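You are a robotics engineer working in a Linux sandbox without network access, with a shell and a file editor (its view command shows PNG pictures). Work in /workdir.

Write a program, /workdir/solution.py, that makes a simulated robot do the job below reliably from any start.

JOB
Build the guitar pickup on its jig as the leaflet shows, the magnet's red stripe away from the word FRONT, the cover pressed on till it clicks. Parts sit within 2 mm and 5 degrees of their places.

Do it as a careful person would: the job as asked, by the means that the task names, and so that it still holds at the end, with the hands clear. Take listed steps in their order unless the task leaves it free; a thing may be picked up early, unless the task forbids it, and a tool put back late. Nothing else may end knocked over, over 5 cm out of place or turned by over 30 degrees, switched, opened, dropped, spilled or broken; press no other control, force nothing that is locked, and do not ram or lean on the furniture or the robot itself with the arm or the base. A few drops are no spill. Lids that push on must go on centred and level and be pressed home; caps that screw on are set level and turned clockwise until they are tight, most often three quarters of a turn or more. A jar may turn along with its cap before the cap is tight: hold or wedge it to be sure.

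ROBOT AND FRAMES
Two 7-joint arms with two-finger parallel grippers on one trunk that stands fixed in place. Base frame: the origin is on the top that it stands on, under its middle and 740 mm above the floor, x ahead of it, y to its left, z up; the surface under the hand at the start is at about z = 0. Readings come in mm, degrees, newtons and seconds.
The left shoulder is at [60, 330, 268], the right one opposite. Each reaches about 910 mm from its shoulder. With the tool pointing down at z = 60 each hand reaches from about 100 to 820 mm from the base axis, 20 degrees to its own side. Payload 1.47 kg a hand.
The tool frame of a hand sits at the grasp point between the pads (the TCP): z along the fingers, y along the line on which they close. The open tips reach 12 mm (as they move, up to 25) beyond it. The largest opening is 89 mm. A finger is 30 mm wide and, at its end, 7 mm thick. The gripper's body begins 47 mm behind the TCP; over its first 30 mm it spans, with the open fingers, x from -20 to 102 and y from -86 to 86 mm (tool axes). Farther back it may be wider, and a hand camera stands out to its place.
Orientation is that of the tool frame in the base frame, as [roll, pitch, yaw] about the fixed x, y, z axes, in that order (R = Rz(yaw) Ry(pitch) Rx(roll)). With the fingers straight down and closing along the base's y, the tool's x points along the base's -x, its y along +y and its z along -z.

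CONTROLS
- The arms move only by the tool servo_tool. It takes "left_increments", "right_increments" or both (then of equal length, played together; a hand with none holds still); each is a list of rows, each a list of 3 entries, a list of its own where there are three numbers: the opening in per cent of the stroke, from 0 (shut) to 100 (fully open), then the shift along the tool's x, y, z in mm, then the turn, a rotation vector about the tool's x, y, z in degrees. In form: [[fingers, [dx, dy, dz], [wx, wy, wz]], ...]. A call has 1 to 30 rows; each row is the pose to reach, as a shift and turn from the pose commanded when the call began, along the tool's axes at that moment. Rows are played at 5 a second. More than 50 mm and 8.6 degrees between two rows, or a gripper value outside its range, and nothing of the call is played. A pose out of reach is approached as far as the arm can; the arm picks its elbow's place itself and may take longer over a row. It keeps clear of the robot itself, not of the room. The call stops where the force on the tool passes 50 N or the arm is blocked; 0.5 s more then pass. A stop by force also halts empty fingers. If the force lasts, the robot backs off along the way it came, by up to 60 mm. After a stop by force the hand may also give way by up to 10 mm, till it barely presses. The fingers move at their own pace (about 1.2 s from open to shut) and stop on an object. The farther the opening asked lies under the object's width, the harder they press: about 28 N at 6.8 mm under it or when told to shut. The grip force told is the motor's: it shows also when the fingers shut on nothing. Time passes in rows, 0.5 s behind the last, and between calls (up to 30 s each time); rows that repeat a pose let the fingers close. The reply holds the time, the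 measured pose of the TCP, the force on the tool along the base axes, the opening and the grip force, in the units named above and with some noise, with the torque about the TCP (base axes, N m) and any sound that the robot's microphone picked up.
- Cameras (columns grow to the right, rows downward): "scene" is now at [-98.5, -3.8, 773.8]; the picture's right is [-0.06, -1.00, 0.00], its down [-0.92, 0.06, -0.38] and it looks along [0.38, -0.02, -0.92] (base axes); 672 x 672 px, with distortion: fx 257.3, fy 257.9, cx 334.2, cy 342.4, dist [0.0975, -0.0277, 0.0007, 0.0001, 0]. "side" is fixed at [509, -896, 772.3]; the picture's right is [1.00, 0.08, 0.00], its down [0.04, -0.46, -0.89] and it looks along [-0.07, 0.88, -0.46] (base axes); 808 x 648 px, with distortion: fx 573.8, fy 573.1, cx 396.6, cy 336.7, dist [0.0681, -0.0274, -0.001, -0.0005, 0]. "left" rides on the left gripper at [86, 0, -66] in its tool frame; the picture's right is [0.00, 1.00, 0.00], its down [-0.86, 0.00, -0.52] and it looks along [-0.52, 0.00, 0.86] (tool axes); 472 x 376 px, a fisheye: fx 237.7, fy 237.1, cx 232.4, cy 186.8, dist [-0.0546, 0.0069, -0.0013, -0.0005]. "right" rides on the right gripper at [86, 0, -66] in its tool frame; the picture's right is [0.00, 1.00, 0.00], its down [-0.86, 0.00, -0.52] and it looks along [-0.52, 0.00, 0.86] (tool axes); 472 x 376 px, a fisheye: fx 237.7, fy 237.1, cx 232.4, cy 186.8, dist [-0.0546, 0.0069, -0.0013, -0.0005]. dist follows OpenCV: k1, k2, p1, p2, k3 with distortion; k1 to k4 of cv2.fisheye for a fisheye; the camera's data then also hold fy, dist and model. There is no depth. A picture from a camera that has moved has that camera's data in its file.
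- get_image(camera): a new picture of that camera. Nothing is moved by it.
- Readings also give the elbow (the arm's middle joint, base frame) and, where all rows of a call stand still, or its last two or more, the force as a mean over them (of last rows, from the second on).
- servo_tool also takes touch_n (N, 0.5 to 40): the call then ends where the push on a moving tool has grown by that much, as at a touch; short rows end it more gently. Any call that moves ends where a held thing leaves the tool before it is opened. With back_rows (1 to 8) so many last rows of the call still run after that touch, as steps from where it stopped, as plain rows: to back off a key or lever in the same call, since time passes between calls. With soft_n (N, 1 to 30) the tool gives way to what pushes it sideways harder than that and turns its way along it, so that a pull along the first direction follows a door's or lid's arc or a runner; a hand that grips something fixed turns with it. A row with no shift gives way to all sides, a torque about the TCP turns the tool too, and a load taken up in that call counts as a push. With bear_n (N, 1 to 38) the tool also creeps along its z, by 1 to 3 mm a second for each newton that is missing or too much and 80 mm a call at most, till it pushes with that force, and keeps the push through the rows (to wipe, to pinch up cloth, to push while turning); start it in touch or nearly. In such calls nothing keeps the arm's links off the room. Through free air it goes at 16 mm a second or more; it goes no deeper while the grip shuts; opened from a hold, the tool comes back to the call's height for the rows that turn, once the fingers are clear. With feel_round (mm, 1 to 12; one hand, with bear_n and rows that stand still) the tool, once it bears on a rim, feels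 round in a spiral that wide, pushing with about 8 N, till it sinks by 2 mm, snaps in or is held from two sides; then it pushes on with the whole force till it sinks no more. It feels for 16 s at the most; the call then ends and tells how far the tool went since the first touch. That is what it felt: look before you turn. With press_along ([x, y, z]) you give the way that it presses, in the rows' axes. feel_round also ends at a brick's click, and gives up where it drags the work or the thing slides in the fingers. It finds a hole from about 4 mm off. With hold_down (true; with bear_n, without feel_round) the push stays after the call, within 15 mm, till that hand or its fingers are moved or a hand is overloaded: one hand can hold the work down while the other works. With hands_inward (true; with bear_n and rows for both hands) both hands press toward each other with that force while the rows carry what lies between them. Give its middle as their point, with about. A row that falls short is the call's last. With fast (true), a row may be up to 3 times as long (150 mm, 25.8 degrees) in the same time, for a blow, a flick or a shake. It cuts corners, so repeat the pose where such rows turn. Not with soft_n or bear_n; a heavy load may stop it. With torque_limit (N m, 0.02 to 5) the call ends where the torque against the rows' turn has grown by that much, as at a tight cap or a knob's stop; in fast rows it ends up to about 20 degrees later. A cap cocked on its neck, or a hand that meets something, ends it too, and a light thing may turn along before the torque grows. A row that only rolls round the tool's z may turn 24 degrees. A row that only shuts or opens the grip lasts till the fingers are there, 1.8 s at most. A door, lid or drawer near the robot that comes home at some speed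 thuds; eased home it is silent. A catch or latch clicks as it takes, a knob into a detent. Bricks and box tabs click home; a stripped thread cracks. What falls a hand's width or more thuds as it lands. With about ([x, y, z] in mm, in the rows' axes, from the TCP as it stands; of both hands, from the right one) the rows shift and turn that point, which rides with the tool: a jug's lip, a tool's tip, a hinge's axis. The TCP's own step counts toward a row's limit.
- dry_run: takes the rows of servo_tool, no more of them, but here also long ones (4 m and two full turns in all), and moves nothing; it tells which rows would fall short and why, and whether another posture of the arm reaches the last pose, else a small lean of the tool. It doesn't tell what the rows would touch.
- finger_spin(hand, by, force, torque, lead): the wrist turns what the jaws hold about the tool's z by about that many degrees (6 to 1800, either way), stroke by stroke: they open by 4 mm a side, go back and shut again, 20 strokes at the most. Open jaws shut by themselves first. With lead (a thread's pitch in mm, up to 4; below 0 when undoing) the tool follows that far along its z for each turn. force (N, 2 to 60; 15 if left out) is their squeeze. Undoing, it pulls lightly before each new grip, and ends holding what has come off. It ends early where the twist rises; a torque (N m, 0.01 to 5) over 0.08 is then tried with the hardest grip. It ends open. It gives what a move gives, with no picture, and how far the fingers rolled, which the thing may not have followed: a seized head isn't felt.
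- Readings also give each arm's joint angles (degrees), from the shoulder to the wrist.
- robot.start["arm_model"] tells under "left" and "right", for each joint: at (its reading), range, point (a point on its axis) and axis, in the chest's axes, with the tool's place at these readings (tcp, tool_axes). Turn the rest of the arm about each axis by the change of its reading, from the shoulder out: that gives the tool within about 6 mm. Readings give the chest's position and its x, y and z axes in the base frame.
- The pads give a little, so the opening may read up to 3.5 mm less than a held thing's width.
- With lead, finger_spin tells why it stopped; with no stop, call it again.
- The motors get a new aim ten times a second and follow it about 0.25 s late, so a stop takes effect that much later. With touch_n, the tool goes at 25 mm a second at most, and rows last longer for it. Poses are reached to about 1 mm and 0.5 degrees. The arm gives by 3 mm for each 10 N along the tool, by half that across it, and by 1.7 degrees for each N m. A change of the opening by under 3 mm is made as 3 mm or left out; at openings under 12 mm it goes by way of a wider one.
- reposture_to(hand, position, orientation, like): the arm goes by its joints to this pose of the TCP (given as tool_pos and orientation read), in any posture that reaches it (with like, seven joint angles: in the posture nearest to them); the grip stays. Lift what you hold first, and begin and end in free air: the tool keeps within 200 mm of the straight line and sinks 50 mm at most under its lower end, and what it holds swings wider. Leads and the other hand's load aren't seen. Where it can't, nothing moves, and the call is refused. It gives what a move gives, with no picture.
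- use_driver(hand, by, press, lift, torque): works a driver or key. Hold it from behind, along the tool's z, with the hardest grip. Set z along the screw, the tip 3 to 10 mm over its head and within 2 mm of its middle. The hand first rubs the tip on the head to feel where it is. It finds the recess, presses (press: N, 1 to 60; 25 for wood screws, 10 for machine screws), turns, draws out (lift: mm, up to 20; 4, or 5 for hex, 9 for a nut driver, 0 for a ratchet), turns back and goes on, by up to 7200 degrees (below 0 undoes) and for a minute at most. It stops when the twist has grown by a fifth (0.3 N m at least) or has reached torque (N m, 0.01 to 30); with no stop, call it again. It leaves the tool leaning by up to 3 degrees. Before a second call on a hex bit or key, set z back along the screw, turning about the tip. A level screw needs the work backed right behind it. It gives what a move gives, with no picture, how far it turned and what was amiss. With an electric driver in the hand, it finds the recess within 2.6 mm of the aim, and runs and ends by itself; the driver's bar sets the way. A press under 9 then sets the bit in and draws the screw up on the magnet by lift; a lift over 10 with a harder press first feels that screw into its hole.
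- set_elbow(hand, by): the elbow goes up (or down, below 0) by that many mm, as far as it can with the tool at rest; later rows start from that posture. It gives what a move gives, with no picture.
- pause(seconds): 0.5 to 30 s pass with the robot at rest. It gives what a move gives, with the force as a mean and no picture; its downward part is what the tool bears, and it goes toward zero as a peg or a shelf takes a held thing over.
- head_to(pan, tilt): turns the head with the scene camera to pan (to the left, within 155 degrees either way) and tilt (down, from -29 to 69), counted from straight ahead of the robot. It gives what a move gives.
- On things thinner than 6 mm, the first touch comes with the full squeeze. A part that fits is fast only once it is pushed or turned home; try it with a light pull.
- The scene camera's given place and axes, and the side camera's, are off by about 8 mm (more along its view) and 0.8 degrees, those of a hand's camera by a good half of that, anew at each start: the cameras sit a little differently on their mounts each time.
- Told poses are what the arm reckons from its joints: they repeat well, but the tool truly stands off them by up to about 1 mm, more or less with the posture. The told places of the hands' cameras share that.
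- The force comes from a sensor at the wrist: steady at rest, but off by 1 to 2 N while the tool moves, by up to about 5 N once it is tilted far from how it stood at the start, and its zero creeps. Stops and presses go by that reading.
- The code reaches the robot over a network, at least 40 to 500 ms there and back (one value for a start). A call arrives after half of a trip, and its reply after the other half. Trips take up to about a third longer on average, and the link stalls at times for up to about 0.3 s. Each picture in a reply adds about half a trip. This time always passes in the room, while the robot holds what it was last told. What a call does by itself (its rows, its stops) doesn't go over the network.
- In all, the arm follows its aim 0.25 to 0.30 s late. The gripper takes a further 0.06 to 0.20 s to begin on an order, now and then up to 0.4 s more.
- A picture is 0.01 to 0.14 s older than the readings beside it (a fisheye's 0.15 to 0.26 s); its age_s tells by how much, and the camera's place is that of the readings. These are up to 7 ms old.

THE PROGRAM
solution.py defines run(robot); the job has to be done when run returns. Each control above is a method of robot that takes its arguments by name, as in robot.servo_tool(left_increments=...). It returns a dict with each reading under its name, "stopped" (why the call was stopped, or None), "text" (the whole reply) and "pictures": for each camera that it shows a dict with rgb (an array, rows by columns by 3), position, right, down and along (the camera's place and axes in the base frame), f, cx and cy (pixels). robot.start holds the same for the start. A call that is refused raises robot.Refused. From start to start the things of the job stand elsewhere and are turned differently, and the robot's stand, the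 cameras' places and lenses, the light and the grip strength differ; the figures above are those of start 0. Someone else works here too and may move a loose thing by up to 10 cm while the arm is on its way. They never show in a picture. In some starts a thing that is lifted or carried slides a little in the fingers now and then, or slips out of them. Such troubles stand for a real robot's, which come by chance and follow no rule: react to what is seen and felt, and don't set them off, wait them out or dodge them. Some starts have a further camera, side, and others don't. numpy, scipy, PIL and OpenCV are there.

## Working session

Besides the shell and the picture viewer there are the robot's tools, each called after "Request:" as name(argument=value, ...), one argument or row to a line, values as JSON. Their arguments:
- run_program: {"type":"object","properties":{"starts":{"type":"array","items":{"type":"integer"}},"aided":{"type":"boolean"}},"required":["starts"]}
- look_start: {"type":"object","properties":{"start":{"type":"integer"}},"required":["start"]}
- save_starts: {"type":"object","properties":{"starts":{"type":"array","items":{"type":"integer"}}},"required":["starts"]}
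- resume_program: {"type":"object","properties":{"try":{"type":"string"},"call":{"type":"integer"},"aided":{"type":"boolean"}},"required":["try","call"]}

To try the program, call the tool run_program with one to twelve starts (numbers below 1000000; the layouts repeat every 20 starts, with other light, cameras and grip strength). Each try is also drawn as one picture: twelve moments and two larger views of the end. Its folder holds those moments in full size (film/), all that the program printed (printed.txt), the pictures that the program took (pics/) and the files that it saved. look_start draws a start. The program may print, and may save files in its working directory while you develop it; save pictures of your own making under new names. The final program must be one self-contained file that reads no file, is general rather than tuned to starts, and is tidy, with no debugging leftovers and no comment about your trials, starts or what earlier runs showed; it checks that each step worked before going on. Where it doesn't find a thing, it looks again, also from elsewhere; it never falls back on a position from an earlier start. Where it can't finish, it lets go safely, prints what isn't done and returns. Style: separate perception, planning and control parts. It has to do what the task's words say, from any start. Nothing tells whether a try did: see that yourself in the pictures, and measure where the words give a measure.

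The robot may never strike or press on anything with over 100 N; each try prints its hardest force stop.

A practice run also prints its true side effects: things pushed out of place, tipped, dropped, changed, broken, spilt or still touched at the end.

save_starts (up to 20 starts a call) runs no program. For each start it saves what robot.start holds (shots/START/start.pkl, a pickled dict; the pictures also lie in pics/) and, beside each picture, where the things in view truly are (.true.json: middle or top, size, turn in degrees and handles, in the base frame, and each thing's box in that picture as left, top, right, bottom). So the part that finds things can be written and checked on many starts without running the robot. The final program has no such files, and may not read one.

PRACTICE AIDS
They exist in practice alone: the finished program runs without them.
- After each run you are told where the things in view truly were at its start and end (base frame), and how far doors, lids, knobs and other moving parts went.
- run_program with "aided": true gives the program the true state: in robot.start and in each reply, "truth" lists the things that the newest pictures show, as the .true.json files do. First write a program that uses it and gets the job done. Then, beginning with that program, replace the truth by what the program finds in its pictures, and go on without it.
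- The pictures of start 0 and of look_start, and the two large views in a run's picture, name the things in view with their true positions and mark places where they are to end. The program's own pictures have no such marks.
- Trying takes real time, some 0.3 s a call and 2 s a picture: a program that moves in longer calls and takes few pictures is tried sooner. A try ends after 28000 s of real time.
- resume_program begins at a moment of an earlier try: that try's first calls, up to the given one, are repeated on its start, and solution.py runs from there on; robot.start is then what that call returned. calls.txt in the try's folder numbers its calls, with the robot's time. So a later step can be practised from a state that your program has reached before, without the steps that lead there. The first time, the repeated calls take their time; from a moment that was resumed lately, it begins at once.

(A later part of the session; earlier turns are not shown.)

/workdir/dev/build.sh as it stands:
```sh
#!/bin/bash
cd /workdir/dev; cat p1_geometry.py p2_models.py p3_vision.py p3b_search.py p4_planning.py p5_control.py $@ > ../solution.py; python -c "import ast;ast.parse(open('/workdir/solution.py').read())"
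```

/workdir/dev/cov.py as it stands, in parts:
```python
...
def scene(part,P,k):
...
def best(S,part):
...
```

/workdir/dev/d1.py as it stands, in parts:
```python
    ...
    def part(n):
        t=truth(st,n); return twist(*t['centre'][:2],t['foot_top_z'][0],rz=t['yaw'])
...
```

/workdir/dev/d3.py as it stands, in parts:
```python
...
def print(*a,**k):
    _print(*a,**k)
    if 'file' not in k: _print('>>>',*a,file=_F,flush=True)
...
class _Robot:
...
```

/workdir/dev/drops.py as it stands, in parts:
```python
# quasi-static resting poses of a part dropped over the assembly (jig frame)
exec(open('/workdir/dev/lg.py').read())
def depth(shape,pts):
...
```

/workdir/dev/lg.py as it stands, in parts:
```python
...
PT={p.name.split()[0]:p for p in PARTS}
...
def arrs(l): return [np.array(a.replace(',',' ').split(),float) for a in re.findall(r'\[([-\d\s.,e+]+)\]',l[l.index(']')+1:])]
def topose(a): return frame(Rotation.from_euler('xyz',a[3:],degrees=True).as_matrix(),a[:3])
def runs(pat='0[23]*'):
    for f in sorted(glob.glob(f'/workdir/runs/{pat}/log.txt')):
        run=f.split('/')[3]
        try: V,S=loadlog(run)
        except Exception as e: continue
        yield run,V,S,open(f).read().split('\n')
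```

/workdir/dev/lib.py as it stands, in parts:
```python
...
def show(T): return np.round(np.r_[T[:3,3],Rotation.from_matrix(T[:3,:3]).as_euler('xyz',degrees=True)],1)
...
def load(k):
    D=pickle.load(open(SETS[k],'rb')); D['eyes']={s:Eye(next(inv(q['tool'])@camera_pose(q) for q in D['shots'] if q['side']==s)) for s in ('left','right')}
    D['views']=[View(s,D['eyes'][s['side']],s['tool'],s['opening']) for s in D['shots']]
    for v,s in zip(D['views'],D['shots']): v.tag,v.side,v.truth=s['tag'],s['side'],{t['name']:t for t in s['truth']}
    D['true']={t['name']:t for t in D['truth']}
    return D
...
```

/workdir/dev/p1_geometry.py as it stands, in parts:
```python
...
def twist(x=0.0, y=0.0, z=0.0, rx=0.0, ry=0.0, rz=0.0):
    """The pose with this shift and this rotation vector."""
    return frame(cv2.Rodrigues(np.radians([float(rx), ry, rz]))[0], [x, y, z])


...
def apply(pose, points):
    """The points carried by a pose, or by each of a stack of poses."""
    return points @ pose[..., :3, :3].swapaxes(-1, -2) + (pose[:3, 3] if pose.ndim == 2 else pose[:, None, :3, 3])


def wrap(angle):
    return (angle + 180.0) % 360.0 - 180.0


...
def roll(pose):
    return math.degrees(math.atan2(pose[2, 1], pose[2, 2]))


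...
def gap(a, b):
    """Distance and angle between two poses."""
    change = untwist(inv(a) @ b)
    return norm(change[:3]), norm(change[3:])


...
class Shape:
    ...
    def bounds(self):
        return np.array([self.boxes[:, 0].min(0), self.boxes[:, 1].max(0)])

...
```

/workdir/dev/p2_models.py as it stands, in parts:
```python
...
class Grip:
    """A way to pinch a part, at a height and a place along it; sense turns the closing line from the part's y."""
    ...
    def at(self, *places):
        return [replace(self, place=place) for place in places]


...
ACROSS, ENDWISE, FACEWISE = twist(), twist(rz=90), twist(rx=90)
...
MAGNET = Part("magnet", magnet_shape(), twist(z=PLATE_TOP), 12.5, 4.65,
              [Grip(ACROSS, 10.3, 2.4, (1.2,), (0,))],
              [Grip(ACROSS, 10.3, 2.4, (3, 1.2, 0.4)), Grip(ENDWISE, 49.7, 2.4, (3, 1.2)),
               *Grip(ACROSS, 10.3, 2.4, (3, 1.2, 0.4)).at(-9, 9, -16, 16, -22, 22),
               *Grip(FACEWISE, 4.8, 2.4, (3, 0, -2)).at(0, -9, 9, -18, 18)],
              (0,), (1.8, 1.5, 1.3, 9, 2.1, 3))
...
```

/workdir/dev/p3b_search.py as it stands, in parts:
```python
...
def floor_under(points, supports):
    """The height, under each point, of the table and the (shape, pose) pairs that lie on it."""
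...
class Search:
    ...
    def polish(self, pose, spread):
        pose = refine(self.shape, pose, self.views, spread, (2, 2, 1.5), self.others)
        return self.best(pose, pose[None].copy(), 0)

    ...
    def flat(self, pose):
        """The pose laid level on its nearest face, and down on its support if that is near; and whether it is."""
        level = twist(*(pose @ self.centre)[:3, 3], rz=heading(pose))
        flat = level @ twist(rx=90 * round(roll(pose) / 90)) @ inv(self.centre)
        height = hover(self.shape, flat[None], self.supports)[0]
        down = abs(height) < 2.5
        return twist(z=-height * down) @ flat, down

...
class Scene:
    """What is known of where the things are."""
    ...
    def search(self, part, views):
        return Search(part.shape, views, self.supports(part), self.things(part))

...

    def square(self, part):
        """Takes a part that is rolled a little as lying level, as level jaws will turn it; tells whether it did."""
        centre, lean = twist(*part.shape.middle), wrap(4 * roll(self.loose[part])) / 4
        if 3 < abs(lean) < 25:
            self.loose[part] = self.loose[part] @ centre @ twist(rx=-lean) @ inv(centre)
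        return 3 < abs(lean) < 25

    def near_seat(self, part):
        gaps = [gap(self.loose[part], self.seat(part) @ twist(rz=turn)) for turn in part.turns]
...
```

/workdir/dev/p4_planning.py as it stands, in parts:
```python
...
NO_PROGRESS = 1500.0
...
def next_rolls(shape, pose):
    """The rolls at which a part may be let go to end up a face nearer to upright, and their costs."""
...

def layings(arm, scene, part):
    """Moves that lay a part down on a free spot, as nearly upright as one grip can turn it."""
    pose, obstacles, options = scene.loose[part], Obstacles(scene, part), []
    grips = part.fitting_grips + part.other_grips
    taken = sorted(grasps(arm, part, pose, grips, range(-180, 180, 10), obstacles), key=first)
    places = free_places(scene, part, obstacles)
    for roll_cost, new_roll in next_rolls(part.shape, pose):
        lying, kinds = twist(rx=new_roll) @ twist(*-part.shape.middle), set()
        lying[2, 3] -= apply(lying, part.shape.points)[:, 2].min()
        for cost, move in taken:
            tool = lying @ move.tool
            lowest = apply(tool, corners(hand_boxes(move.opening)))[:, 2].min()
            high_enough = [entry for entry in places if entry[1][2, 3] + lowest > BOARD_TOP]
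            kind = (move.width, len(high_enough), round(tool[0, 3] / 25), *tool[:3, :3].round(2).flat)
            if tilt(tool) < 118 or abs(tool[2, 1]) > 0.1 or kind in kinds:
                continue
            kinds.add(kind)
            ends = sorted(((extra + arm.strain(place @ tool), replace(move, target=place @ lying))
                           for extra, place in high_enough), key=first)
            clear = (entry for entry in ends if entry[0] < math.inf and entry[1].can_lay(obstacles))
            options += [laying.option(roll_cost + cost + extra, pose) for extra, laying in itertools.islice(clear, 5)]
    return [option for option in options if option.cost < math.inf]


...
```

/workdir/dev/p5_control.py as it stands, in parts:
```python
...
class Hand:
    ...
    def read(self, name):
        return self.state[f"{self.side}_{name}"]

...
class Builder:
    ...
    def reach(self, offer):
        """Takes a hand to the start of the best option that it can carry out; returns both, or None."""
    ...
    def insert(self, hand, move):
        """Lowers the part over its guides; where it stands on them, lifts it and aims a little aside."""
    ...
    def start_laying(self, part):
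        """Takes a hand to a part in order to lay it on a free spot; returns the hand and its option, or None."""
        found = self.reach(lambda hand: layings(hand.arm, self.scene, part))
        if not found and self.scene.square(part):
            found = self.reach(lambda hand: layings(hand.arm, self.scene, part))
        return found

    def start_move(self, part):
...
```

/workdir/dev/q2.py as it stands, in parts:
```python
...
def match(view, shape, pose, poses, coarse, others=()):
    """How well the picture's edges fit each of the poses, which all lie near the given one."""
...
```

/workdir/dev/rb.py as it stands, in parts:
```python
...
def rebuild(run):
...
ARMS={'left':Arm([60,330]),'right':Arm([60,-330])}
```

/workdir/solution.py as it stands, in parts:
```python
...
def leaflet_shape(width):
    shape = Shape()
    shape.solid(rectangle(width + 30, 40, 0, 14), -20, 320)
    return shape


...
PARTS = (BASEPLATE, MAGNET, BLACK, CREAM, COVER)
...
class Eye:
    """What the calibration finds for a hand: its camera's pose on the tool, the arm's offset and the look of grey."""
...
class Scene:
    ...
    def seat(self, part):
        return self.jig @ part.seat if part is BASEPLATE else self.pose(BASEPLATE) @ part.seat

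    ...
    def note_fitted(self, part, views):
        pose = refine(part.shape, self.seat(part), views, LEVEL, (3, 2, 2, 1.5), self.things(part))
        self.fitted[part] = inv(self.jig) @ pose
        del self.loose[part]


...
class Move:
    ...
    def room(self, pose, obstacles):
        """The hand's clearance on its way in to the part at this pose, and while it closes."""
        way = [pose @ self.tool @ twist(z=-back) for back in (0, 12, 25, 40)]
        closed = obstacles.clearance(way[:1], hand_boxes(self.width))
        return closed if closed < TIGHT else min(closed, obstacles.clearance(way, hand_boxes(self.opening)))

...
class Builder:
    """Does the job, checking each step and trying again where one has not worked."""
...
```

```bash
cd /workdir/dev; sleep 60; cat c_a.txt; mkdir -p old3; cp p*.py old3/; cp cov_magnet.pkl cov_magnet_old.pkl
python - <<'E'
import re
def sub(f,a,b):
    s=open(f).read(); assert s.count(a)==1,(f,a,s.count(a)); open(f,'w').write(s.replace(a,b))
sub('p3b_search.py','''    def square(self, part):
        """Takes a part that is rolled a little as lying level, as level jaws will turn it; tells whether it did."""
        centre, lean = twist(*part.shape.middle), wrap(4 * roll(self.loose[part])) / 4
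        if 3 < abs(lean) < 25:
            self.loose[part] = self.loose[part] @ centre @ twist(rx=-lean) @ inv(centre)
        return 3 < abs(lean) < 25

''','')
sub('p5_control.py','''        found = self.reach(lambda hand: layings(hand.arm, self.scene, part))
        if not found and self.scene.square(part):
            found = self.reach(lambda hand: layings(hand.arm, self.scene, part))
        return found
''','''        return self.reach(lambda hand: layings(hand.arm, self.scene, part))
''')
sub('p4_planning.py','''def layings(arm, scene, part):''','''def edge_grips(shape, pose):
    """Grips with level jaws on the outermost edges of a part that lies rolled between two of its faces."""
    if abs(wrap(4 * roll(pose)) / 4) < 3:
        return []
    points = apply(twist(rx=roll(pose)), shape.points)
    right, left = points[points[:, 1].argmin()], points[points[:, 1].argmax()]
    sense = twist(rx=-roll(pose)) @ twist(0, (right[1] + left[1]) / 2, min(right[2], left[2]))
    places = shape.bounds[1, 0] * np.array([0, -0.35, 0.35, -0.65, 0.65, -0.9, 0.9])
    return Grip(sense, left[1] - right[1], 0, (2, 0.7, -1)).at(*places)


def layings(arm, scene, part):''')
sub('p4_planning.py','''    grips = part.fitting_grips + part.other_grips
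''','''    grips = part.fitting_grips + part.other_grips + edge_grips(part.shape, pose)
''')
sub('p4_planning.py','''    for roll_cost, new_roll in next_rolls(part.shape, pose):''','''    for roll_cost, new_roll in [*next_rolls(part.shape, pose), (NO_PROGRESS, roll(pose))]:''')
sub('p2_models.py','''              [Grip(ACROSS, 10.3, 2.4, (3, 1.2, 0.4)), Grip(ENDWISE, 49.7, 2.4, (3, 1.2)),
''','''              [Grip(ACROSS, 10.3, 2.4, (3, 1.2, 0.4)), Grip(ENDWISE, 49.7, 2.4, (3, 1.2), (0, -6, 6, -12, 12, -14, 14)),
''')
E
awk 'length>120' p*.py
cat > s22.py <<'E'
exec(open('/workdir/dev/cov.py').read().split("if __name__")[0])
D=pickle.load(open('drops_magnet.pkl','rb')); R=pickle.load(open('cov_magnet_old.pkl','rb'))
cases=[(k,scene(MAGNET,P,k),r) for k,(P,r) in enumerate(zip(D,R)) if r[0] not in ('fit','lay','seat')]
c=pickle.load(open('c109.pkl','rb')); S=scene(MAGNET,twist(),0); S.loose[MAGNET]=S.jig@inv(c['jig'])@c['loose']['magnet']; cases.insert(0,(109,S,('none',)))
for k,S,r in cases:
    t=time.time(); O=sorted(o for a in ARMS.values() for o in layings(a,S,MAGNET))
    print(k,show(inv(S.jig)@S.loose[MAGNET]),r[0],len(O),round(time.time()-t),*( (round(O[0].cost),round(O[0].move.width,1),show(inv(S.jig)@O[0].poses[1])) if O else ()),flush=True)
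E
export OMP_NUM_THREADS=1 OPENBLAS_NUM_THREADS=1; timeout 500 python s22.py
```

```text
  magnet 13 [ 6.3  2.4 31.4 30.2 -3.7  0.7] ('none', inf)
  magnet 62 [  0.7  -4.   33.8  45.4  -7.  -20.1] ('none', inf)
  magnet 97 [ 5.  -4.5 32.8 49.4 -6.6 30.9] ('none', inf)
  magnet 107 [  0.6  -2.7  30.  -33.5   0.   -0.1] ('none', inf)
  magnet 116 [ -2.3 -19.8  22.   90.2  -0.1   8. ] ('none', inf)
  magnet 147 [  1.2   4.   33.9 -47.5  -7.   19.8] ('none', inf)
  magnet 183 [  1.3  14.   30.7  42.6  -0.6 -36.2] ('none', inf)
  magnet 184 [ -0.8 -21.4  16.7  -0.1   0.    5.5] ('none', inf)
magnet Counter({'lay': 98, 'lay-awk': 69, 'seat': 19, 'none': 8, 'square': 4, 'fit': 2}) 504
109 [-14.5   4.3  33.1  44.8   3.8  17.2] none 510 4 1592 10.5 [-45.3  -6.9  58.3 180.    3.8  17.2]
1 [-36.4 -13.3  16.7  -0.   -0.  -49.8] lay-awk 500 4 574 49.7 [ -36.4  -13.3   41.2 -180.    -0.  -139.8]
2 [  2.3 -54.   -0.2   0.    0.   18.8] lay-awk 140 3 71 49.7 [   6.8  -67.2   24.3 -180.    -0.   108.8]
4 [-26.3 -23.4  16.7  -0.1   0.    3.3] lay-awk 340 4 589 49.7 [ -25.6  -35.3   41.3 -180.     0.1   93.3]
5 [-6.7 -0.1 27.1 -0.2 -0.  -1.5] lay-awk 200 4 614 10.3 [   1.6   -0.2   55.3 -179.8  -10.   178.4]
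10 [-37.6  19.4  16.7  -0.1  -0.   17.6] lay-awk 420 4 580 49.7 [ -39.4   25.2   41.2 -180.    -0.1  -72.4]
13 [ 6.3  2.4 31.4 30.2 -3.7  0.7] none 490 6 1586 11.2 [  5.8   1.2  59.  180.   26.3   0.7]
18 [ 13.1  27.6  16.7  -0.    0.  -11.9] lay-awk 260 3 577 49.7 [  13.1   27.6   41.2 -180.     0.    78.1]
19 [-3.6  4.1 32.9 54.6  3.6 -0.2] lay-awk 960 6 641 49.7 [ -2.1  -9.7  57.6 176.4  -5.4 -89.9]
20 [-10.3 -23.3  16.7   0.1  -0.    1.3] lay-awk 120 3 591 49.7 [-10.  -35.3  41.2 180.   -0.1  91.3]
22 [  5.   -1.3  30.1 -16.   -3.7  -1. ] square 380 6 1591 11.1 [   5.1   -0.7   59.  -180.    26.3   -1. ]
24 [  6.2  -1.3  30.2 -16.5  -3.8  -1.7] square 400 6 1592 11.2 [  6.2  -0.6  59.1 180.   26.2  -1.7]
26 [-16.4  22.6  16.7  -0.   -0.   -3.3] lay-awk 240 3 588 49.7 [-15.8  34.6  41.2 180.    0.   86.7]
32 [ 25.3 -23.6  16.7  -0.   -0.   34.6] lay-awk 490 3 591 49.7 [ 32.1 -33.5  41.3 180.    0.  124.6]
34 [ -4.  -13.7  27.3   6.2  -5.2  40.3] lay-awk 120 5 608 10.3 [ -29.8  -39.3   50.5 -173.8   -5.2   40.3]
35 [-12.1 -23.1  16.7  -0.1  -0.    0.1] lay-awk 240 3 588 49.7 [-12.1 -35.1  41.3 180.    0.1  90.1]
37 [ 8.3  2.5 31.  16.2  2.2 -7.5] lay-awk 435 6 601 10.3 [   5.5   -5.6   59.8 -162.6   21.4   -1.7]
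38 [-2.8 -0.  27.1  0.1 -0.   1. ] lay-awk 160 3 586 10.3 [  -1.3   -0.    55.1 -179.9  -10.     1. ]
39 [ 3.9  0.4 27.1 -0.  -0.  -0.8] lay-awk 120 3 585 10.3 [  2.3   0.4  55.1 180.   10.   -0.8]
42 [-16.7 -20.6  16.7   0.1  -0.   -1.6] lay-awk 120 3 588 49.7 [-17.  -32.7  41.2 180.   -0.1  88.4]
43 [-30.3  21.4  16.7  -0.    0.    4.1] lay-awk 320 4 587 49.7 [ -31.1   33.4   41.2 -180.     0.    94.1]
44 [-16.8  25.6  16.7  -0.1  -0.   15.4] lay-awk 280 4 586 49.7 [-18.4  31.4  41.2 180.    0.1 105.4]
45 [ 9.2 -0.3 27.1 -0.1 -0.  -1.5] lay-awk 360 4 585 10.3 [   1.6   -0.    55.3 -179.9  -10.   178.5]
46 [15.4 21.4 16.7 -0.   0.  -6.7] lay-awk 160 3 589 49.7 [  16.8   33.4   41.2 -180.     0.    83.3]
47 [ -0.8 -28.1  16.7  -0.1  -0.   -1.1] lay-awk 200 3 583 49.7 [ -1.  -34.1  41.3 180.    0.1  88.9]
57 [ 2.8 -0.4 27.1 -0.1 -0.   0.2] lay-awk 160 3 587 10.3 [   1.2   -0.4   55.1 -179.9  -10.  -179.8]
62 [  0.7  -4.   33.8  45.4  -7.  -20.1] none 460 5 617 49.7 [ -5.  -10.   60.8 170.1 -44.9  76.9]
63 [-0.1 20.3 16.7  0.  -0.   1.7] lay-awk 80 3 590 49.7 [ -0.5  32.3  41.3 180.   -0.   91.7]
72 [-3.3 -0.1 27.1 -0.2 -0.  -0.2] lay-awk 160 3 590 10.3 [ -1.7   0.   55.1 179.8 -10.   -0.2]
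73 [ -7.1 -23.2  16.7   0.1  -0.   -8.7] lay-awk 200 3 583 49.7 [  -8.   -29.2   41.2 -180.     0.1  -98.7]
76 [  1.4 -10.9  32.8 -27.3  -7.4 -26.4] lay-awk 385 5 596 10.3 [   2.9    2.7   57.2 -153.    -1.5  149.1]
81 [-32.3 -32.1  16.7  -0.   -0.   31.5] lay-awk 270 3 566 10.3 [ -37.5  -35.2   44.  -180.     0.  -148.5]
82 [-14.  -22.   16.7   0.2  -0.    4.7] lay-awk 200 3 588 49.7 [-13.  -34.1  41.2 180.   -0.2  94.7]
83 [-4.2 39.3 16.7 -4.5  2.2 26.5] lay-awk 515 5 546 10.3 [  -4.2   41.6   43.1 -175.5   -2.2 -153.5]
84 [ 4.7 22.4 16.7  0.  -0.   1.4] lay-awk 120 3 590 49.7 [  4.4  34.4  41.3 180.   -0.   91.4]
85 [-2.6 21.1 16.7  0.   0.   4.4] lay-awk 80 3 589 49.7 [  -3.6   33.1   41.3 -180.    -0.    94.4]
86 [ 4.6 -0.1 27.1  0.  -0.   0.2] lay-awk 160 3 587 10.3 [   3.    -0.1   55.  -180.    10.     0.2]
88 [  7.  -16.9  26.3  19.1  19.2 -44.2] lay-awk 290 6 635 10.3 [ 22.8 -45.4  44.5 161.7  -9.7 132.5]
89 [ 2.9 23.9 16.7 -0.   0.   3.1] lay-awk 120 3 590 49.7 [   2.3   35.9   41.2 -180.     0.    93.1]
90 [-3.1  0.2 27.1 -0.   0.   1.2] lay-awk 160 3 586 10.3 [ -1.5   0.2  55.  180.  -10.    1.2]
91 [-7.2  0.1 27.1 -0.   0.  -0.9] lay-awk 240 4 605 10.3 [  -4.5    0.    57.  -180.    20.   179.1]
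92 [  5.5 -22.1  16.7  -0.1   0.1   5.4] lay-awk 160 3 592 49.7 [   6.7  -34.    41.3 -179.9    0.1   95.4]
96 [  0.5 -16.8  26.3  14.7  19.8 -52.6] lay-awk 370 6 619 10.3 [ 12.4 -43.8  44.  165.3 -19.8 127.4]
97 [ 5.  -4.5 32.8 49.4 -6.6 30.9] none 285 5 89 49.7 [ 14.7 -24.8  50.5 173.  -19.2 123.2]
104 [ 5.3  0.2 27.1  0.  -0.  -1.1] lay-awk 120 3 610 10.3 [   7.4    0.1   57.1 -180.    30.    -1. ]
106 [ -5.8  -1.5  30.2 -16.8   3.8   2.5] square 380 6 1592 11.2 [  -1.5   -0.7   60.4  180.    16.2 -177.5]
107 [  0.6  -2.7  30.  -33.5   0.   -0.1] none 500 6 606 49.7 [   0.6   -0.9   58.2 -180.    33.5   89.9]
111 [ 7.3  0.2 27.1 -0.   0.   0.1] lay-awk 240 3 599 10.3 [  4.5   0.2  57.  180.   20.    0.1]
113 [31.5 21.6 16.7 -0.  -0.  -7.7] lay-awk 340 3 581 49.7 [  32.3   27.6   41.3 -180.    -0.   -97.7]
114 [ 11.2   5.2  31.3  11.5  -7.4 -28.7] lay-awk 640 5 76 49.7 [  12.4   14.6   57.9 -172.4   11.4 -117.2]
116 [ -2.3 -19.8  22.   90.2  -0.1   8. ] none 100 2 666 49.7 [  -0.   -36.1   42.3 -179.9    0.2  -82. ]
117 [ 3.3  0.5 27.1 -0.   0.  -0.2] lay-awk 160 3 586 10.3 [   1.7    0.5   55.1 -180.   -10.   179.8]
119 [-1.5 27.  16.7  0.   0.  -5.6] lay-awk 160 3 590 49.7 [  -0.4   38.9   41.2 -180.    -0.    84.4]
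123 [-6.7 -0.  27.1 -0.  -0.  -0.7] lay-awk 240 3 606 10.3 [  -4.    -0.1   57.  -180.    20.   179.3]
125 [33.5 29.1 16.7  0.   0.  19.3] lay-awk 280 3 573 10.3 [  44.9   33.1   44.  -180.     0.    19.3]
126 [ 6.3 20.9 16.7 -0.1  0.  -1.1] lay-awk 120 3 590 49.7 [   6.6   33.    41.2 -180.     0.1   88.9]
127 [ 8.   0.2 27.1 -0.1 -0.  -0.3] lay-awk 240 3 596 10.3 [  5.2   0.3  57.  179.9  20.   -0.3]
128 [ 4.9 24.9 16.7  0.  -0.   8.7] lay-awk 120 3 590 49.7 [  3.1  36.7  41.2 180.   -0.   98.7]
130 [-2.6 -0.4 27.1  0.1 -0.  -0.1] lay-awk 160 3 586 10.3 [  -1.    -0.4   55.1 -179.9  -10.    -0.1]
131 [-7.4  0.1 27.1  0.1  0.  -0.7] lay-awk 240 3 604 10.3 [ -4.6   0.1  57.  179.9  20.  179.2]
133 [-6.3 34.4 16.7 -0.2  0.2 43.1] lay-awk 300 3 570 10.3 [ -1.9  38.6  44.  179.8   0.2  43.1]
134 [ 0.2 21.8 16.7  0.   0.   3. ] lay-awk 120 3 590 49.7 [  -0.5   33.8   41.3 -180.    -0.    93. ]
138 [ 7.4 -0.4 27.1 -0.1 -0.   0.6] lay-awk 240 3 599 10.3 [  4.6  -0.4  57.  179.9  20.    0.6]
143 [ -0.1  11.5  28.   -9.9  -9.1 -42.5] lay-awk 150 4 593 10.3 [ -2.1  20.3  56.6 170.1  10.6 -45.9]
147 [  1.2   4.   33.9 -47.5  -7.   19.8] none 455 5 617 49.7 [  -4.8   11.1   60.6 -169.7  -47.1  -77.8]
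150 [16.2 23.6 16.7 -0.2 -0.  12.8] lay-awk 120 3 606 10.3 [  43.5   29.8   44.  -179.8    0.  -167.2]
154 [36.1 17.6 16.7 -0.1  0.  88.9] lay-awk 460 4 587 49.7 [  48.1   17.3   41.3 -180.     0.1  178.9]
158 [ 5.1 -0.2 27.1  0.  -0.  -0.2] lay-awk 120 3 609 10.3 [ -2.3  -0.1  55.  180.   10.  179.8]
161 [ -6.2  17.7  22.  -90.   -0.    2.2] lay-awk 140 2 139 49.7 [ -6.8  34.   44.1 180.   -0.   92.2]
164 [-5.1 -0.1 27.1 -0.   0.   0.1] lay-awk 120 3 608 10.3 [   2.3   -0.    55.1 -180.   -10.  -179.9]
166 [ 4.4  0.1 27.1 -0.1 -0.1 -0.1] lay-awk 160 3 584 10.3 [   2.8    0.2   55.1 -179.9   -9.9  179.9]
168 [-11.1  -3.9  30.7 -22.6   3.8 -14.3] square 465 6 1597 11.2 [-46.7   6.1  59.1 180.    6.2 165.7]
174 [  6.4  -1.1  29.7 -12.2   3.8   1.9] lay-awk 500 6 604 10.3 [  5.4   5.1  59.  166.8  23.3  -2.6]
175 [ 6.1 -0.2 27.1  0.   0.  -0. ] lay-awk 200 3 602 10.3 [   3.4   -0.3   57.  -180.    20.    -0. ]
180 [-10.1  22.5  16.7   0.    0.    3.4] lay-awk 160 3 592 49.7 [ -10.8   34.5   41.3 -180.    -0.    93.4]
183 [  1.3  14.   30.7  42.6  -0.6 -36.2] none 95 4 1599 10.6 [ -2.1  14.5  59.3 180.   30.6 143.8]
184 [ -0.8 -21.4  16.7  -0.1   0.    5.5] none 80 3 593 49.7 [   0.5  -35.4   41.3 -180.     0.1   95.5]
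189 [ 14.7  35.2  16.7  -0.2  -0.2 -37.2] lay-awk 430 3 569 10.3 [  9.9  39.   44.  179.8  -0.2 -37.2]
191 [-20.1 -23.1  16.7  -0.   -0.    4.8] lay-awk 240 3 587 49.7 [-19.1 -35.   41.3 180.    0.   94.8]
193 [ 12.8  24.3  16.7   0.1   0.1 -10.1] lay-awk 180 3 583 49.7 [  13.9   30.1   41.3 -179.9   -0.1   79.9]
195 [-5.8 -0.3 27.1  0.  -0.   1.1] lay-awk 160 3 609 10.3 [  -3.    -0.3   57.   180.    20.  -178.9]
199 [ 8.5 -2.1 32.6 33.3 -1.3 23.1] lay-awk 770 6 604 49.7 [ 15.1 -19.   53.3 178.7 -13.3 113.4]
```

```bash
cd /workdir/dev; cat d4.py | head -40; sed -n 108,126p ../runs/037_start109/calls.txt | tr '\n' ';'; ls ../runs | tail -30 | tr '\n' ' '; ls ../shots | head -30 | tr '\n' ' '; python -c "
import pickle;s=pickle.load(open('/workdir/shots/9/start.pkl','rb'));print(s.keys());print(s['arm_model']['left'].keys())"
```

```text
def run(robot):
    import pickle
    b=Builder(robot); out=[]
    for hand in b.hands: hand.unwind()
    for hand in b.hands: hand.follow([hand.arm.coordinates(hand.pose), hand.arm.coordinates(hand.home)])
    for hand in b.hands:
        start=pointing_down(250,60,140,hand.arm.azimuth(np.array([250,60.,0])))
        hand.follow([hand.arm.coordinates(hand.pose), hand.arm.coordinates(start)])
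        for x,y in [(96,233),(113,228),(70,170),(150,270),(100,90)]:
            for lean in (0,15,30,45,60):
                for phi in range(0,360,30):
                    for flip in ((0,180) if lean else (0,)):
                        g=twist(x,y,8,rz=phi)@twist(ry=lean)@pointing_down(0,0,22+15*math.tan(math.radians(lean)),flip)
                        if abs(hand.arm.turn(g))>165: continue
                        C=hand.arm.coordinates; a=g@twist(z=-30); h=C(hand.pose); e=C(a)
                        way=[h,np.r_[h[:3],e[3:]],e,C(g),C(twist(z=30)@g)]
                        poses=[p for u,v in zip(way,way[1:]) for p in hand.arm.between(u,v,100,40)]
                        try: r=robot.dry_run(**hand.rows(poses)); t=r['text']
                        except robot.Refused as e: t='REF '+str(e); r={}
                        out.append((hand.side,x,y,lean,phi,flip,len(poses),t,g,hand.arm.strain(g),{k:v for k,v in r.items() if k not in('text','pictures')} if len(out)<50 else None))
        hand.follow([hand.arm.coordinates(hand.pose), hand.arm.coordinates(hand.home)])
    pickle.dump((out,robot.start['arm_model']),open('probe.pkl','wb'))
108 187.3 s dry_run;109 187.5 s dry_run;110 190.3 s servo_tool;111 191.4 s servo_tool;112 191.7 s get_image;113 193.6 s servo_tool;114 194.6 s servo_tool;115 195.6 s servo_tool;116 196.6 s servo_tool;117 199.0 s servo_tool;118 199.2 s get_image;119 201.5 s servo_tool;120 201.7 s dry_run;121 203.1 s servo_tool;122 207.7 s servo_tool;123 209.5 s servo_tool;124 211.7 s servo_tool;125 213.6 s servo_tool;126 213.9 s dry_run;033_start45 033_start46 033_start47 033_start48 033_start49 034_start50 034_start51 034_start52 034_start53 034_start54 034_start55 034_start56 034_start57 034_start58 034_start59 035_start53 036_start42 036_start53 036_start62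 036_start73 037_start100 037_start101 037_start102 037_start103 037_start104 037_start105 037_start106 037_start107 037_start108 037_start109 0 1 10 11 12 13 14 15 16 17 18 19 2 3 4 5 6 7 8 9 dict_keys(['stopped', 'text', 't', 'left_tool_pos', 'left_orientation', 'left_force', 'left_torque', 'left_gripper_width', 'left_gripper_force', 'left_joint angles', 'left_elbow', 'right_tool_pos', 'right_orientation', 'right_force', 'right_torque', 'right_gripper_width', 'right_gripper_force', 'right_joint angles', 'right_elbow', 'chest position', 'chest axes', 'head pan, tilt', 'pictures', 'arm_model'])
dict_keys(['at', 'range', 'point', 'axis', 'slides', 'tcp', 'tool_axes'])
```

```bash
cd /workdir/dev; export OMP_NUM_THREADS=1 OPENBLAS_NUM_THREADS=1
cat > mkres.py <<'E'
exec(open('/workdir/dev/rb.py').read())
import base64
run,start,fitted=sys.argv[1],int(sys.argv[2]),eval(sys.argv[3])
V,S=rebuild(run)
for name,ids in fitted: S.note_fitted(PT[name],[V[i] for i in ids])
st=pickle.load(open(f'/workdir/shots/{start%20}/start.pkl','rb'))
for p in st['pictures'].values(): p.pop('rgb')
eyes={v.side:(v.eye.mount,v.eye.shift,v.eye.grey) for v in V.values()}
blob=dict(st=st,eyes=eyes,jig=S.jig,board=S.board,leaf=(2*S.room[0][0].bounds[1,0]-30,S.room[0][1]),loose={p.name:v for p,v in S.loose.items()},fitted={p.name:v for p,v in S.fitted.items()})
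open('d6.py','w').write(f'''
import base64
_B=pickle.loads(base64.b64decode({base64.b64encode(pickle.dumps(blob))!r}))
def _survey(self):
    s=self.scene; P={{p.name:p for p in PARTS}}
    for h in self.hands:
        h.eye=Eye(*_B['eyes'][h.side]); h.state=h.robot.r.pause(seconds=0.5); h.asked=h.opening
    s.jig,s.board=_B['jig'],_B['board']; s.room=[(leaflet_shape(_B['leaf'][0]),_B['leaf'][1])]
    s.loose={{P[n]:v for n,v in _B['loose'].items()}}; s.fitted={{P[n]:v for n,v in _B['fitted'].items()}}
    s.loose[MAGNET]=twist(-5,15,25)@s.seat(MAGNET); self.lead=self.hands[1]; self.disturbed=True
Builder.survey=_survey
_Robot.start=_B['st']
''')
E
python mkres.py 037_start109 109 "[('baseplate',(120,123))]" && ./build.sh d3.py d6.py && tail -c 900 ../solution.py
```

```text
O3v69iYha8WIK/wAnNGI/J+D/gZMUh/e51vxJAP98ZSKS/LZnX4XP57z90pnDIvwO2vwAAAAAAAAAAAAAAAAAAAAAAAAAAAAAAAAAAAAAAAPA/lHSUYnWMBmZpdHRlZJR9lIwJYmFzZXBsYXRllGgzaDZLAIWUaDiHlFKUKEsBSwRLBIaUajsBAACJQ4AyKrMsxP/vPzOzYpxC8H6/1Y7Lxj4d3T4AQcnre7Tav2axo5tC8H4/UlC2LMT/7z/RimW18qi6PgDohK+328u/9H62n+sp3b5KGIPHkMe5vvGD/P///+8/HuvI1ywAMkAAAAAAAAAAAAAAAAAAAAAAAAAAAAAAAAAAAAAAAADwP5R0lGJzdS4='))
def _survey(self):
    s=self.scene; P={p.name:p for p in PARTS}
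    for h in self.hands:
        h.eye=Eye(*_B['eyes'][h.side]); h.state=h.robot.r.pause(seconds=0.5); h.asked=h.opening
    s.jig,s.board=_B['jig'],_B['board']; s.room=[(leaflet_shape(_B['leaf'][0]),_B['leaf'][1])]
    s.loose={P[n]:v for n,v in _B['loose'].items()}; s.fitted={P[n]:v for n,v in _B['fitted'].items()}
    s.loose[MAGNET]=twist(-5,15,25)@s.seat(MAGNET); self.lead=self.hands[1]; self.disturbed=True
Builder.survey=_survey
_Robot.start=_B['st']
```

Request:
resume_program(
  try="037_start109",
  call=125,
  aided=true,
)

```text
start 109: the program ran to its end; ended at 788 s after 368 calls; force stops 0; side effects: none; picture: runs/038_start109/film.png
truly, at the start (base frame, mm): pickup baseplate middle [156.0, 56.0, 16.0], turned -129.0 degrees; bar magnet middle [340.0, 230.0, 20.0], turned 90.0 degrees; black coil bobbin middle [438.0, 0.0, 6.0], turned -95.0 degrees; cream coil bobbin middle [313.0, -136.0, 6.0], turned 24.0 degrees; pickup cover middle [283.0, -37.0, 19.0], turned 16.0 degrees; guitar pickup leaflet middle [586.0, 69.0, 133.0], turned -93.0 degrees; pickup jig middle [295.0, 90.0, 22.0], turned -90.0 degrees; pickup work board middle [295.0, 90.0, 9.0], turned -90.0 degrees; yellow pedal lead middle [314.0, -373.0, 4.0]
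truly, at the end (base frame, mm): pickup baseplate middle [295.0, 90.0, 38.0], turned 90.0 degrees; bar magnet middle [295.0, 90.0, 39.0], turned -90.0 degrees; black coil bobbin middle [287.0, 90.0, 47.0], turned 90.0 degrees; cream coil bobbin middle [303.0, 90.0, 47.0], turned 90.0 degrees; pickup cover middle [295.0, 90.0, 45.0], turned 91.0 degrees; green pedal lead middle [314.0, -457.0, 4.0]; yellow pedal lead middle [314.0, -373.0, 4.0]; green patch plug middle [205.0, -436.0, 7.0], turned -90.0 degrees; yellow patch plug middle [205.0, -394.0, 7.0], turned -90.0 degrees; green patch plug middle [205.0, -478.0, 7.0], turned -90.0 degrees; yellow patch plug middle [205.0, -352.0, 7.0], turned -90.0 degrees; blue patch plug middle [205.0, 532.0, 7.0], turned -90.0 degrees; blue pedal lead middle [314.0, 553.0, 4.0]; blue patch plug middle [205.0, 574.0, 7.0], turned -90.0 degrees; red patch plug middle [205.0, 616.0, 7.0], turned -90.0 degrees; red pedal lead middle [314.0, 637.0, 4.0]
Trying again: the fingers missed the magnet.
Trying again: the fingers missed the magnet.
The pickup is built, and its cover has clicked.
```

```bash
cd /workdir/dev; grep -n -v "dry run" ../runs/038_start109/log.txt | head -75 | cut -c1-235
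```

```text
1:[7 81s] measure magnet True [0, 1] [299.1 105.7  42.7  44.9   4.6 -73.8] [0.88, 0.64] true [298.0, 104.0, 44.0] y-73.0 t43
2:[13 86s] audit [2, 3] ['baseplate'] [('bas', [0.71, 0.55]), ('mag', [0.68, 0.64])]
3:[19 95s] MOVE left magnet LAY [-32.8  16.1  18.5 134.6  -7.1   7.1] 18.46885578216044 cost 1593 at [288.9 134.8  69.7 180.   -5.4 -73.8] to [282.6 222.1  12.6  44.9  -0.   89.9]
4:[20 95s] confirm magnet True 4 [299.  105.8  42.7  44.9   4.6 -73.4] 0.91 true [298.0, 104.0, 44.0] y-73.0 t43
5:[24 97s]   lower False [-0.31  0.28  0.16  0.23 -0.05 -0.31] [-0.2  0.3  0.1] 18.4
6:[25 98s]   release None 5.1 25.0
7:>>> Trying again: the fingers missed the magnet.
8:[34 108s] measure magnet True [5, 6] [298.6 104.1  44.3  86.5   4.3 -75.4] [0.86, 0.85] true [297.0, 102.0, 44.0] y-76.0 t91
9:[40 112s] audit [7, 8] ['baseplate'] [('bas', [0.47, 0.82]), ('mag', [0.88, 0.62])]
10:[44 124s] MOVE left magnet LAY [12.  26.9  2.4 90.  -0.   0. ] 12.8 cost 1581 at [301.4  90.4  70.4 176.5   4.3 -75.4] to [286.6 200.3  14.1  86.5   0.  -90.1]
11:[45 124s] confirm magnet True 9 [298.2 104.4  44.3  86.5   4.3 -75.6] 0.92 true [297.0, 102.0, 44.0] y-76.0 t91
12:[49 126s]   lower False [ 0.14 -0.06 -0.37 -0.1  -0.03  0.01] [-0.2  0.2  0.2] 12.2
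13:[51 128s]   load 10 [-12.7  -2.1  27.2 -89.9   0.1   0.9] unbound [-12.8  -2.1  27.3 -90.    0.8   1.7] prior [-12.1  -2.4  27.2 -89.9   0.   -0. ] 0.33
14:[61 135s]   lower True [-0.15 -0.31 -4.74 -0.    0.17 -0.06] [ 0.  -1.   2.6] 4.8
15:[61 135s]   release [287.1 200.3  14.8  86.5  -0.2 -90. ] 4.8 26.1
16:[70 145s] measure magnet True [11, 12] [287.8 199.2  15.3 -90.    0.2  90.9] [1.0, 1.0] true [285.0, 198.0, 15.0] y-89.0 t90
17:[76 149s] audit [13, 14] ['baseplate'] [('bas', [0.54, 0.44])]
18:[82 161s] MOVE left magnet LAY [ -0.  -22.5  12.7   0.  -80.  -90. ] 54.7 cost 684 at [ 275.1  199.    37.7 -179.8  -10.  -179.1] to [264.2 222.9  12.2 -40.   -0.  119.9]
19:[83 162s] confirm magnet True 15 [287.9 199.5  15.3 -90.    0.2  90.5] 1.0 true [285.0, 198.0, 15.0] y-89.0 t90
20:[87 163s]   lower False [ 0.04 -0.   -0.46  0.25  0.1   0.37] [-0.2 -0.1  0.2] 54.4
21:[89 165s]   load 16 [-16.8   0.2  20.6  79.9   0.3  89.6] unbound [-16.8   0.2  20.6  80.4   0.3  89.5] prior [-16.3   0.3  20.6  79.9   0.3  89.6] 0.92
22:[99 173s]   lower True [ 3.31  0.06 -2.21 -0.01  0.35 -0.09] [-0.2 -0.1  2.7] 50.0
23:[99 173s]   release [264.3 223.1  12.3 -39.7  -0.1 120. ] 50.0 27.4
24:[108 183s] measure magnet False [17, 18] [264.3 223.1  12.3 -39.7  -0.1 120. ] [0.44, 0.06] true [265.0, 222.0, 12.0] y-60.0 t0
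25:[108 183s] find magnet [262.96 222.3   14.08]
26:[114 191s] seek magnet True [19, 20] [265.1 224.   10.8  11.5   0.1 -60.3] true [265.0, 222.0, 12.0] y-60.0 t0
27:[120 200s] measure magnet True [21, 22] [264.9 223.1  10.3   5.5   0.1 -60.3] [1.0, 1.0] true [265.0, 222.0, 12.0] y-60.0 t0
28:[124 203s] MOVE left magnet fit [  0.    0.   26.5 180.    0.    0. ] 15.3 cost 50 at [ 262.7  221.8   36.7 -174.5    0.1  -60.3] to [294.6  91.7  36.3  -0.    0.  -89.6]
29:[125 204s] confirm magnet True 23 [264.9 223.   10.3   5.5   0.1 -60.1] 0.99 true [265.0, 222.0, 12.0] y-60.0 t0
30:[129 205s]   lower False [-0.49  0.45 -0.46  0.16 -0.14 -0.31] [-0.4 -0.1  0.1] 15.6
31:[130 206s]   release None 1.7 0.6
32:>>> Trying again: the fingers missed the magnet.
33:[132 208s] UNTANGLE left [ 260.5  219.8   65.1 -174.4    0.2  -59.8] [ 14. -36.  27. 178.  18.  35. -38.]
34:[133 210s] UNTANGLED left [299.7 421.4 280.  179.8   0.  -90. ] [ -18.  -45.   -2.  145.   -2.   80. -109.]
35:[140 220s] measure magnet True [24, 25] [267.4 223.5   8.9   0.    0.  -59.3] [0.99, 1.0] true [268.0, 224.0, 12.0] y-59.0 t0
36:[146 225s] audit [26, 27] ['baseplate'] [('bas', [0.6, 0.52])]
37:[152 228s] MOVE right magnet fit [  0.    0.   26.5 180.    0.  180. ] 18.3 cost 15 at [267.4 223.5  35.4 180.   -0.  120.7] to [294.6  91.7  36.3  -0.    0.  -89.6]
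38:[153 229s] confirm magnet True 28 [267.4 223.6   8.9   0.    0.  -59.3] 0.86 true [268.0, 224.0, 12.0] y-59.0 t0
39:[157 230s]   lower False [ 0.02 -0.21  0.07  0.2   0.1   0.02] [-0.5 -0.5  0.5] 18.4
40:[159 232s]   load 29 [  -0.5    0.1   26.4  179.8   -0.7 -179.7] unbound [  -0.5    0.1   26.4  179.8   -1.  -179.7] prior [  0.1   0.1  26.4 179.8  -0.5 180. ] 0.87
41:[164 237s]   follow True 30 [  -0.5    0.1   26.4  179.8   -0.7 -179.7] unbound [  -0.2    0.    26.2  179.8   -1.4 -179.9] side [  -0.4    0.    26.4  179.8   -0.9 -179.8] 0.92 true [295.0, 92.0, 56.0] y-89.0 t0
42:[164 237s]   jig [30] [294.7  89.8   9.   -0.   -0.  -90. ]
43:[175 244s]   lower True [ 0.27  0.07 -6.41  0.2   0.11  0.08] [-1.2 -1.6  5.4] 10.9
44:[175 244s]   release [294.4  90.6  40.2  -0.2   0.1 -89.6] 10.9 24.8
45:[184 251s]   jig [31, 32] [294.7  90.    9.   -0.    0.  -90. ]
46:[184 251s] offset magnet True [31, 32] [ 0.01  0.2   0.45 -1.95  0.44 -0.58] [0.82, 0.96] [0.73 0.59] true [295.0, 90.0, 39.0] y-90.0 t0
47:[190 264s] measure black bobbin True [33, 34] [437.9   0.4   0.   -0.    0.  -95.5] [0.91, 0.97] true [438.0, 0.0, 6.0] y-95.0 t0
48:[194 269s] MOVE right black bobbin fit [  0.    0.   24.2 180.    0.  -90. ] 66 cost 9 at [437.9   0.4  24.2 180.   -0.  174.5] to [286.6  90.4  41.2   0.   -0.   90.4]
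49:[195 270s] confirm black bobbin True 35 [438.    0.7   0.    0.    0.  -95.6] 0.97 true [438.0, 0.0, 6.0] y-95.0 t0
50:[199 272s]   lower False [-0.09  0.04 -0.4   0.    0.   -0.26] [-0.6 -0.6  0.8] 65.6
51:[201 274s]   load 36 [  0.   -0.1  24.8 180.   -0.  -89.9] unbound [  0.1  -0.   24.7 180.   -0.3 -90.1] prior [   0.1   -0.1   24.8 -180.    -0.   -89.7] 0.95
52:[207 281s]   follow True 37 [  0.   -0.1  24.8 180.   -0.  -89.9] unbound [  -0.4    0.1   25.1 -179.2    0.3  -89.4] side [  -0.1    0.1   24.8 -179.8    0.   -89.7] 0.9 true [287.0, 90.0, 61.0] y90.0 t0
53:[207 281s]   jig [37] [294.6  90.    9.   -0.    0.  -90. ]
54:[217 288s]   lower True [ 0.27  0.01 -2.9  -0.02  0.01 -0.07] [-1.7 -2.4  7.2] 57.5
55:[217 288s]   release [286.7  90.4  41.6  -0.    0.   90.5] 57.5 27.1
56:[226 294s]   jig [38, 39] [294.8  89.9   9.   -0.    0.  -90.1]
57:[226 294s] offset black bobbin True [38, 39] [ 0.14  0.76  0.71  2.3   0.46 -0.26] [0.78, 0.92] [0.56 0.75] true [287.0, 90.0, 47.0] y90.0 t0
58:[232 308s] measure cream bobbin True [40, 41] [ 312.6 -136.2    0.     0.     0.  -155.9] [0.78, 0.9] true [313.0, -136.0, 6.0] y24.0 t0
59:[236 315s] MOVE right cream bobbin LAY [ 21.    0.   27.2 180.    0.  180. ] 23.1 cost 77 at [ 293.4 -144.8   27.2  180.    -0.    24.1] to [364.3 -80.5   9.    0.    0.  -90.1]
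60:[237 316s] confirm cream bobbin True 42 [ 312.5 -136.3    0.     0.     0.  -156.1] 0.9 true [313.0, -136.0, 6.0] y24.0 t0
61:[241 318s]   lower False [ 0.23 -0.25  0.35  0.1  -0.   -0.14] [-0.5 -0.6  0.2] 23.5
62:[243 319s]   load 43 [  21.1    0.2   26.8 -179.9   -0.2 -179.1] unbound [  21.4    0.3   26.4 -179.6   -0.8 -179.2] prior [  21.1    0.6   26.8 -179.9   -0.  -179.9] 0.85
63:[252 328s]   lower True [-0.26 -0.2  -5.73 -0.03  0.13  0.03] [-1.7 -1.4  4. ] 15.0
64:[252 328s]   release [364.1 -80.7  10.8   0.    0.1 -90.2] 15.0 19.3
65:[261 345s] measure cream bobbin True [44, 45] [363.5 -81.    9.    0.    0.  -89.7] [0.61, 0.85] true [364.0, -81.0, 15.0] y91.0 t0
66:[265 350s] MOVE right cream bobbin fit [  0.    5.   24.2 180.    0.   90. ] 66 cost 5 at [ 368.5  -81.    33.2 -180.    -0.     0.3] to [302.5  90.3  41.2  -0.    0.  -89.7]
67:[266 351s] confirm cream bobbin True 46 [363.4 -80.3   9.    0.    0.  -89.4] 0.92 true [364.0, -81.0, 15.0] y91.0 t0
68:[270 353s]   lower False [-0.27 -0.43 -0.3   0.2   0.    0.18] [-0.3 -0.5  0.4] 66.0
69:[272 355s]   load 47 [ -4.9   0.   24.7 179.6  -0.3  89.5] unbound [ -4.7  -0.1  24.4 178.9   0.1  89.2] prior [ -4.8   0.3  24.7 179.8  -0.3  89.8] 0.88
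70:[277 361s]   follow True 48 [ -4.9   0.   24.7 179.6  -0.3  89.5] unbound [ -4.6   0.   24.3 178.4   0.2  89.2] side [ -4.8   0.1  24.7 179.2  -0.3  89.5] 0.85 true [302.0, 90.0, 64.0] y90.0 t1
71:[277 361s]   jig [48] [294.7  90.    9.   -0.    0.  -89.7]
72:[289 369s]   lower True [ 0.38 -0.34 -2.68 -0.02  0.07 -0.15] [-0.1 -2.9  6.2] 57.5
73:[289 369s]   release [302.8  90.8  41.4   0.1  -0.  -89.1] 57.5 27.7
74:[298 376s]   jig [49, 50] [294.7  90.1   9.   -0.    0.  -90. ]
75:[298 376s] offset cream bobbin True [49, 50] [-0.21  0.47  0.5  -1.25 -0.23  0.28] [0.92, 0.83] [0.76 0.8 ] true [303.0, 91.0, 47.0] y91.0 t0
```

```bash
cd /workdir/dev; export OMP_NUM_THREADS=1 OPENBLAS_NUM_THREADS=1
cat > s23.py <<'E'
exec(open('/workdir/dev/lg.py').read())
# every logged measure with a tilt between 1 and 12 degrees off a face: merits of the tilted and of the level pose, and the truth
N=0
for run,V,S,lines in runs('03[2-8]*'):
    fitted={}
    for l in lines:
        m=re.match(r'\[\d+ \d+s\] measure (\w+)( bobbin)? True',l)
        if not m: continue
        N+=1
        part=PT[m[1]]; a=arrs(l); ids=a[0].astype(int); P=topose(a[1])
        T=Scene(); T.jig,T.board,T.room=S.jig,S.board,S.room; T.fitted={p:S.fitted[p] for p in PARTS[:PARTS.index(part)] if p in S.fitted}
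        se=T.search(part,[V[i] for i in ids]); flat,down=se.flat(P); ang=gap(P,flat)[1]
        if not 0.7<ang<12: continue
        mer=se.best(P,P[None].copy(),0)[0]; fm,fl=se.polish(flat,[2,2,0.01 if down else 2,0.01,0.01,3])
        box=part.shape.bounds+[[-3,-3,0],[3,3,0]]; g=np.array([(x,y,z) for x in np.linspace(*box[:,0],15) for y in np.linspace(*box[:,1],5) for z in box[:,2]])
        even=np.ptp(floor_under(apply(fl,g),se.supports))==0
        print(run,part.name[:5],round(ang,1),'down',down,'even',even,'merit',round(mer,2),round(fm,2),l[l.index('true'):] if 'true' in l else '')
print(N)
E
timeout 570 python s23.py
```

```text
032_start21 basep 7.4 down False even False merit 0.81 0.23 true [192.0, 174.0, 16.0] y98.0 t7
032_start23 basep 7.6 down False even False merit 0.71 0.37 true [189.0, 96.0, 16.0] y-2.0 t7
032_start23 magne 3.1 down True even False merit 1.21 1.08 true [340.0, 230.0, 20.0] y90.0 t0
032_start26 magne 6.0 down False even False merit 0.97 0.85 true [295.0, 61.0, 42.0] y-93.0 t6
032_start26 cream 0.8 down True even True merit 0.44 0.44 true [370.0, -88.0, 16.0] y-120.0 t90
032_start29 basep 8.9 down False even False merit 0.64 0.29 true [156.0, 56.0, 16.0] y-129.0 t9
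032_start29 magne 5.9 down True even False merit 0.94 0.64 true [296.0, 93.0, 41.0] y-90.0 t4
032_start29 black 11.2 down True even True merit 0.46 0.34 true [272.0, 95.0, 34.0] y94.0 t90
032_start35 basep 7.3 down False even False merit 0.77 0.41 true [161.0, 25.0, 16.0] y-33.0 t7
033_start40 basep 6.4 down False even False merit 0.81 0.48 true [106.0, 44.0, 16.0] y-9.0 t7
033_start41 basep 7.3 down False even False merit 0.81 0.26 true [192.0, 174.0, 16.0] y98.0 t7
033_start43 basep 7.2 down False even False merit 0.69 0.32 true [189.0, 96.0, 16.0] y-2.0 t7
033_start46 magne 2.0 down True even False merit 1.11 1.0 true [340.0, 180.0, 20.0] y90.0 t0
033_start46 cream 11.8 down False even False merit 0.76 0.43 true [170.0, -75.0, 11.0] y-146.0 t13
033_start48 basep 7.3 down False even False merit 0.73 0.32 true [181.0, -17.0, 16.0] y-3.0 t7
033_start49 basep 9.0 down False even False merit 0.68 0.26 true [156.0, 56.0, 16.0] y-129.0 t9
034_start50 basep 7.3 down False even False merit 0.78 0.4 true [174.0, 37.0, 16.0] y-24.0 t7
034_start51 basep 7.4 down False even False merit 0.71 0.29 true [188.0, 73.0, 16.0] y-127.0 t7
034_start53 basep 7.2 down False even False merit 0.65 0.22 true [145.0, 38.0, 16.0] y-38.0 t7
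034_start53 cream 10.5 down False even False merit 0.66 0.55 true [120.0, -77.0, 6.0] y-105.0 t0
034_start54 basep 7.1 down False even False merit 0.78 0.51 true [87.0, 71.0, 16.0] y22.0 t7
034_start55 basep 7.2 down False even False merit 0.8 0.41 true [161.0, 25.0, 16.0] y-33.0 t7
036_start53 basep 7.3 down False even False merit 0.67 0.27 true [145.0, 38.0, 16.0] y-38.0 t7
036_start73 basep 7.1 down False even False merit 0.7 0.24 true [145.0, 38.0, 16.0] y-38.0 t7
036_start73 cream 11.7 down False even False merit 0.73 0.4 true [120.0, -72.0, 11.0] y-41.0 t14
038_start109 magne 5.5 down False even False merit 0.79 0.69 true [297.0, 102.0, 44.0] y-76.0 t91
038_start109 magne 5.5 down True even True merit 1.22 1.13 true [265.0, 222.0, 12.0] y-60.0 t0
265
```

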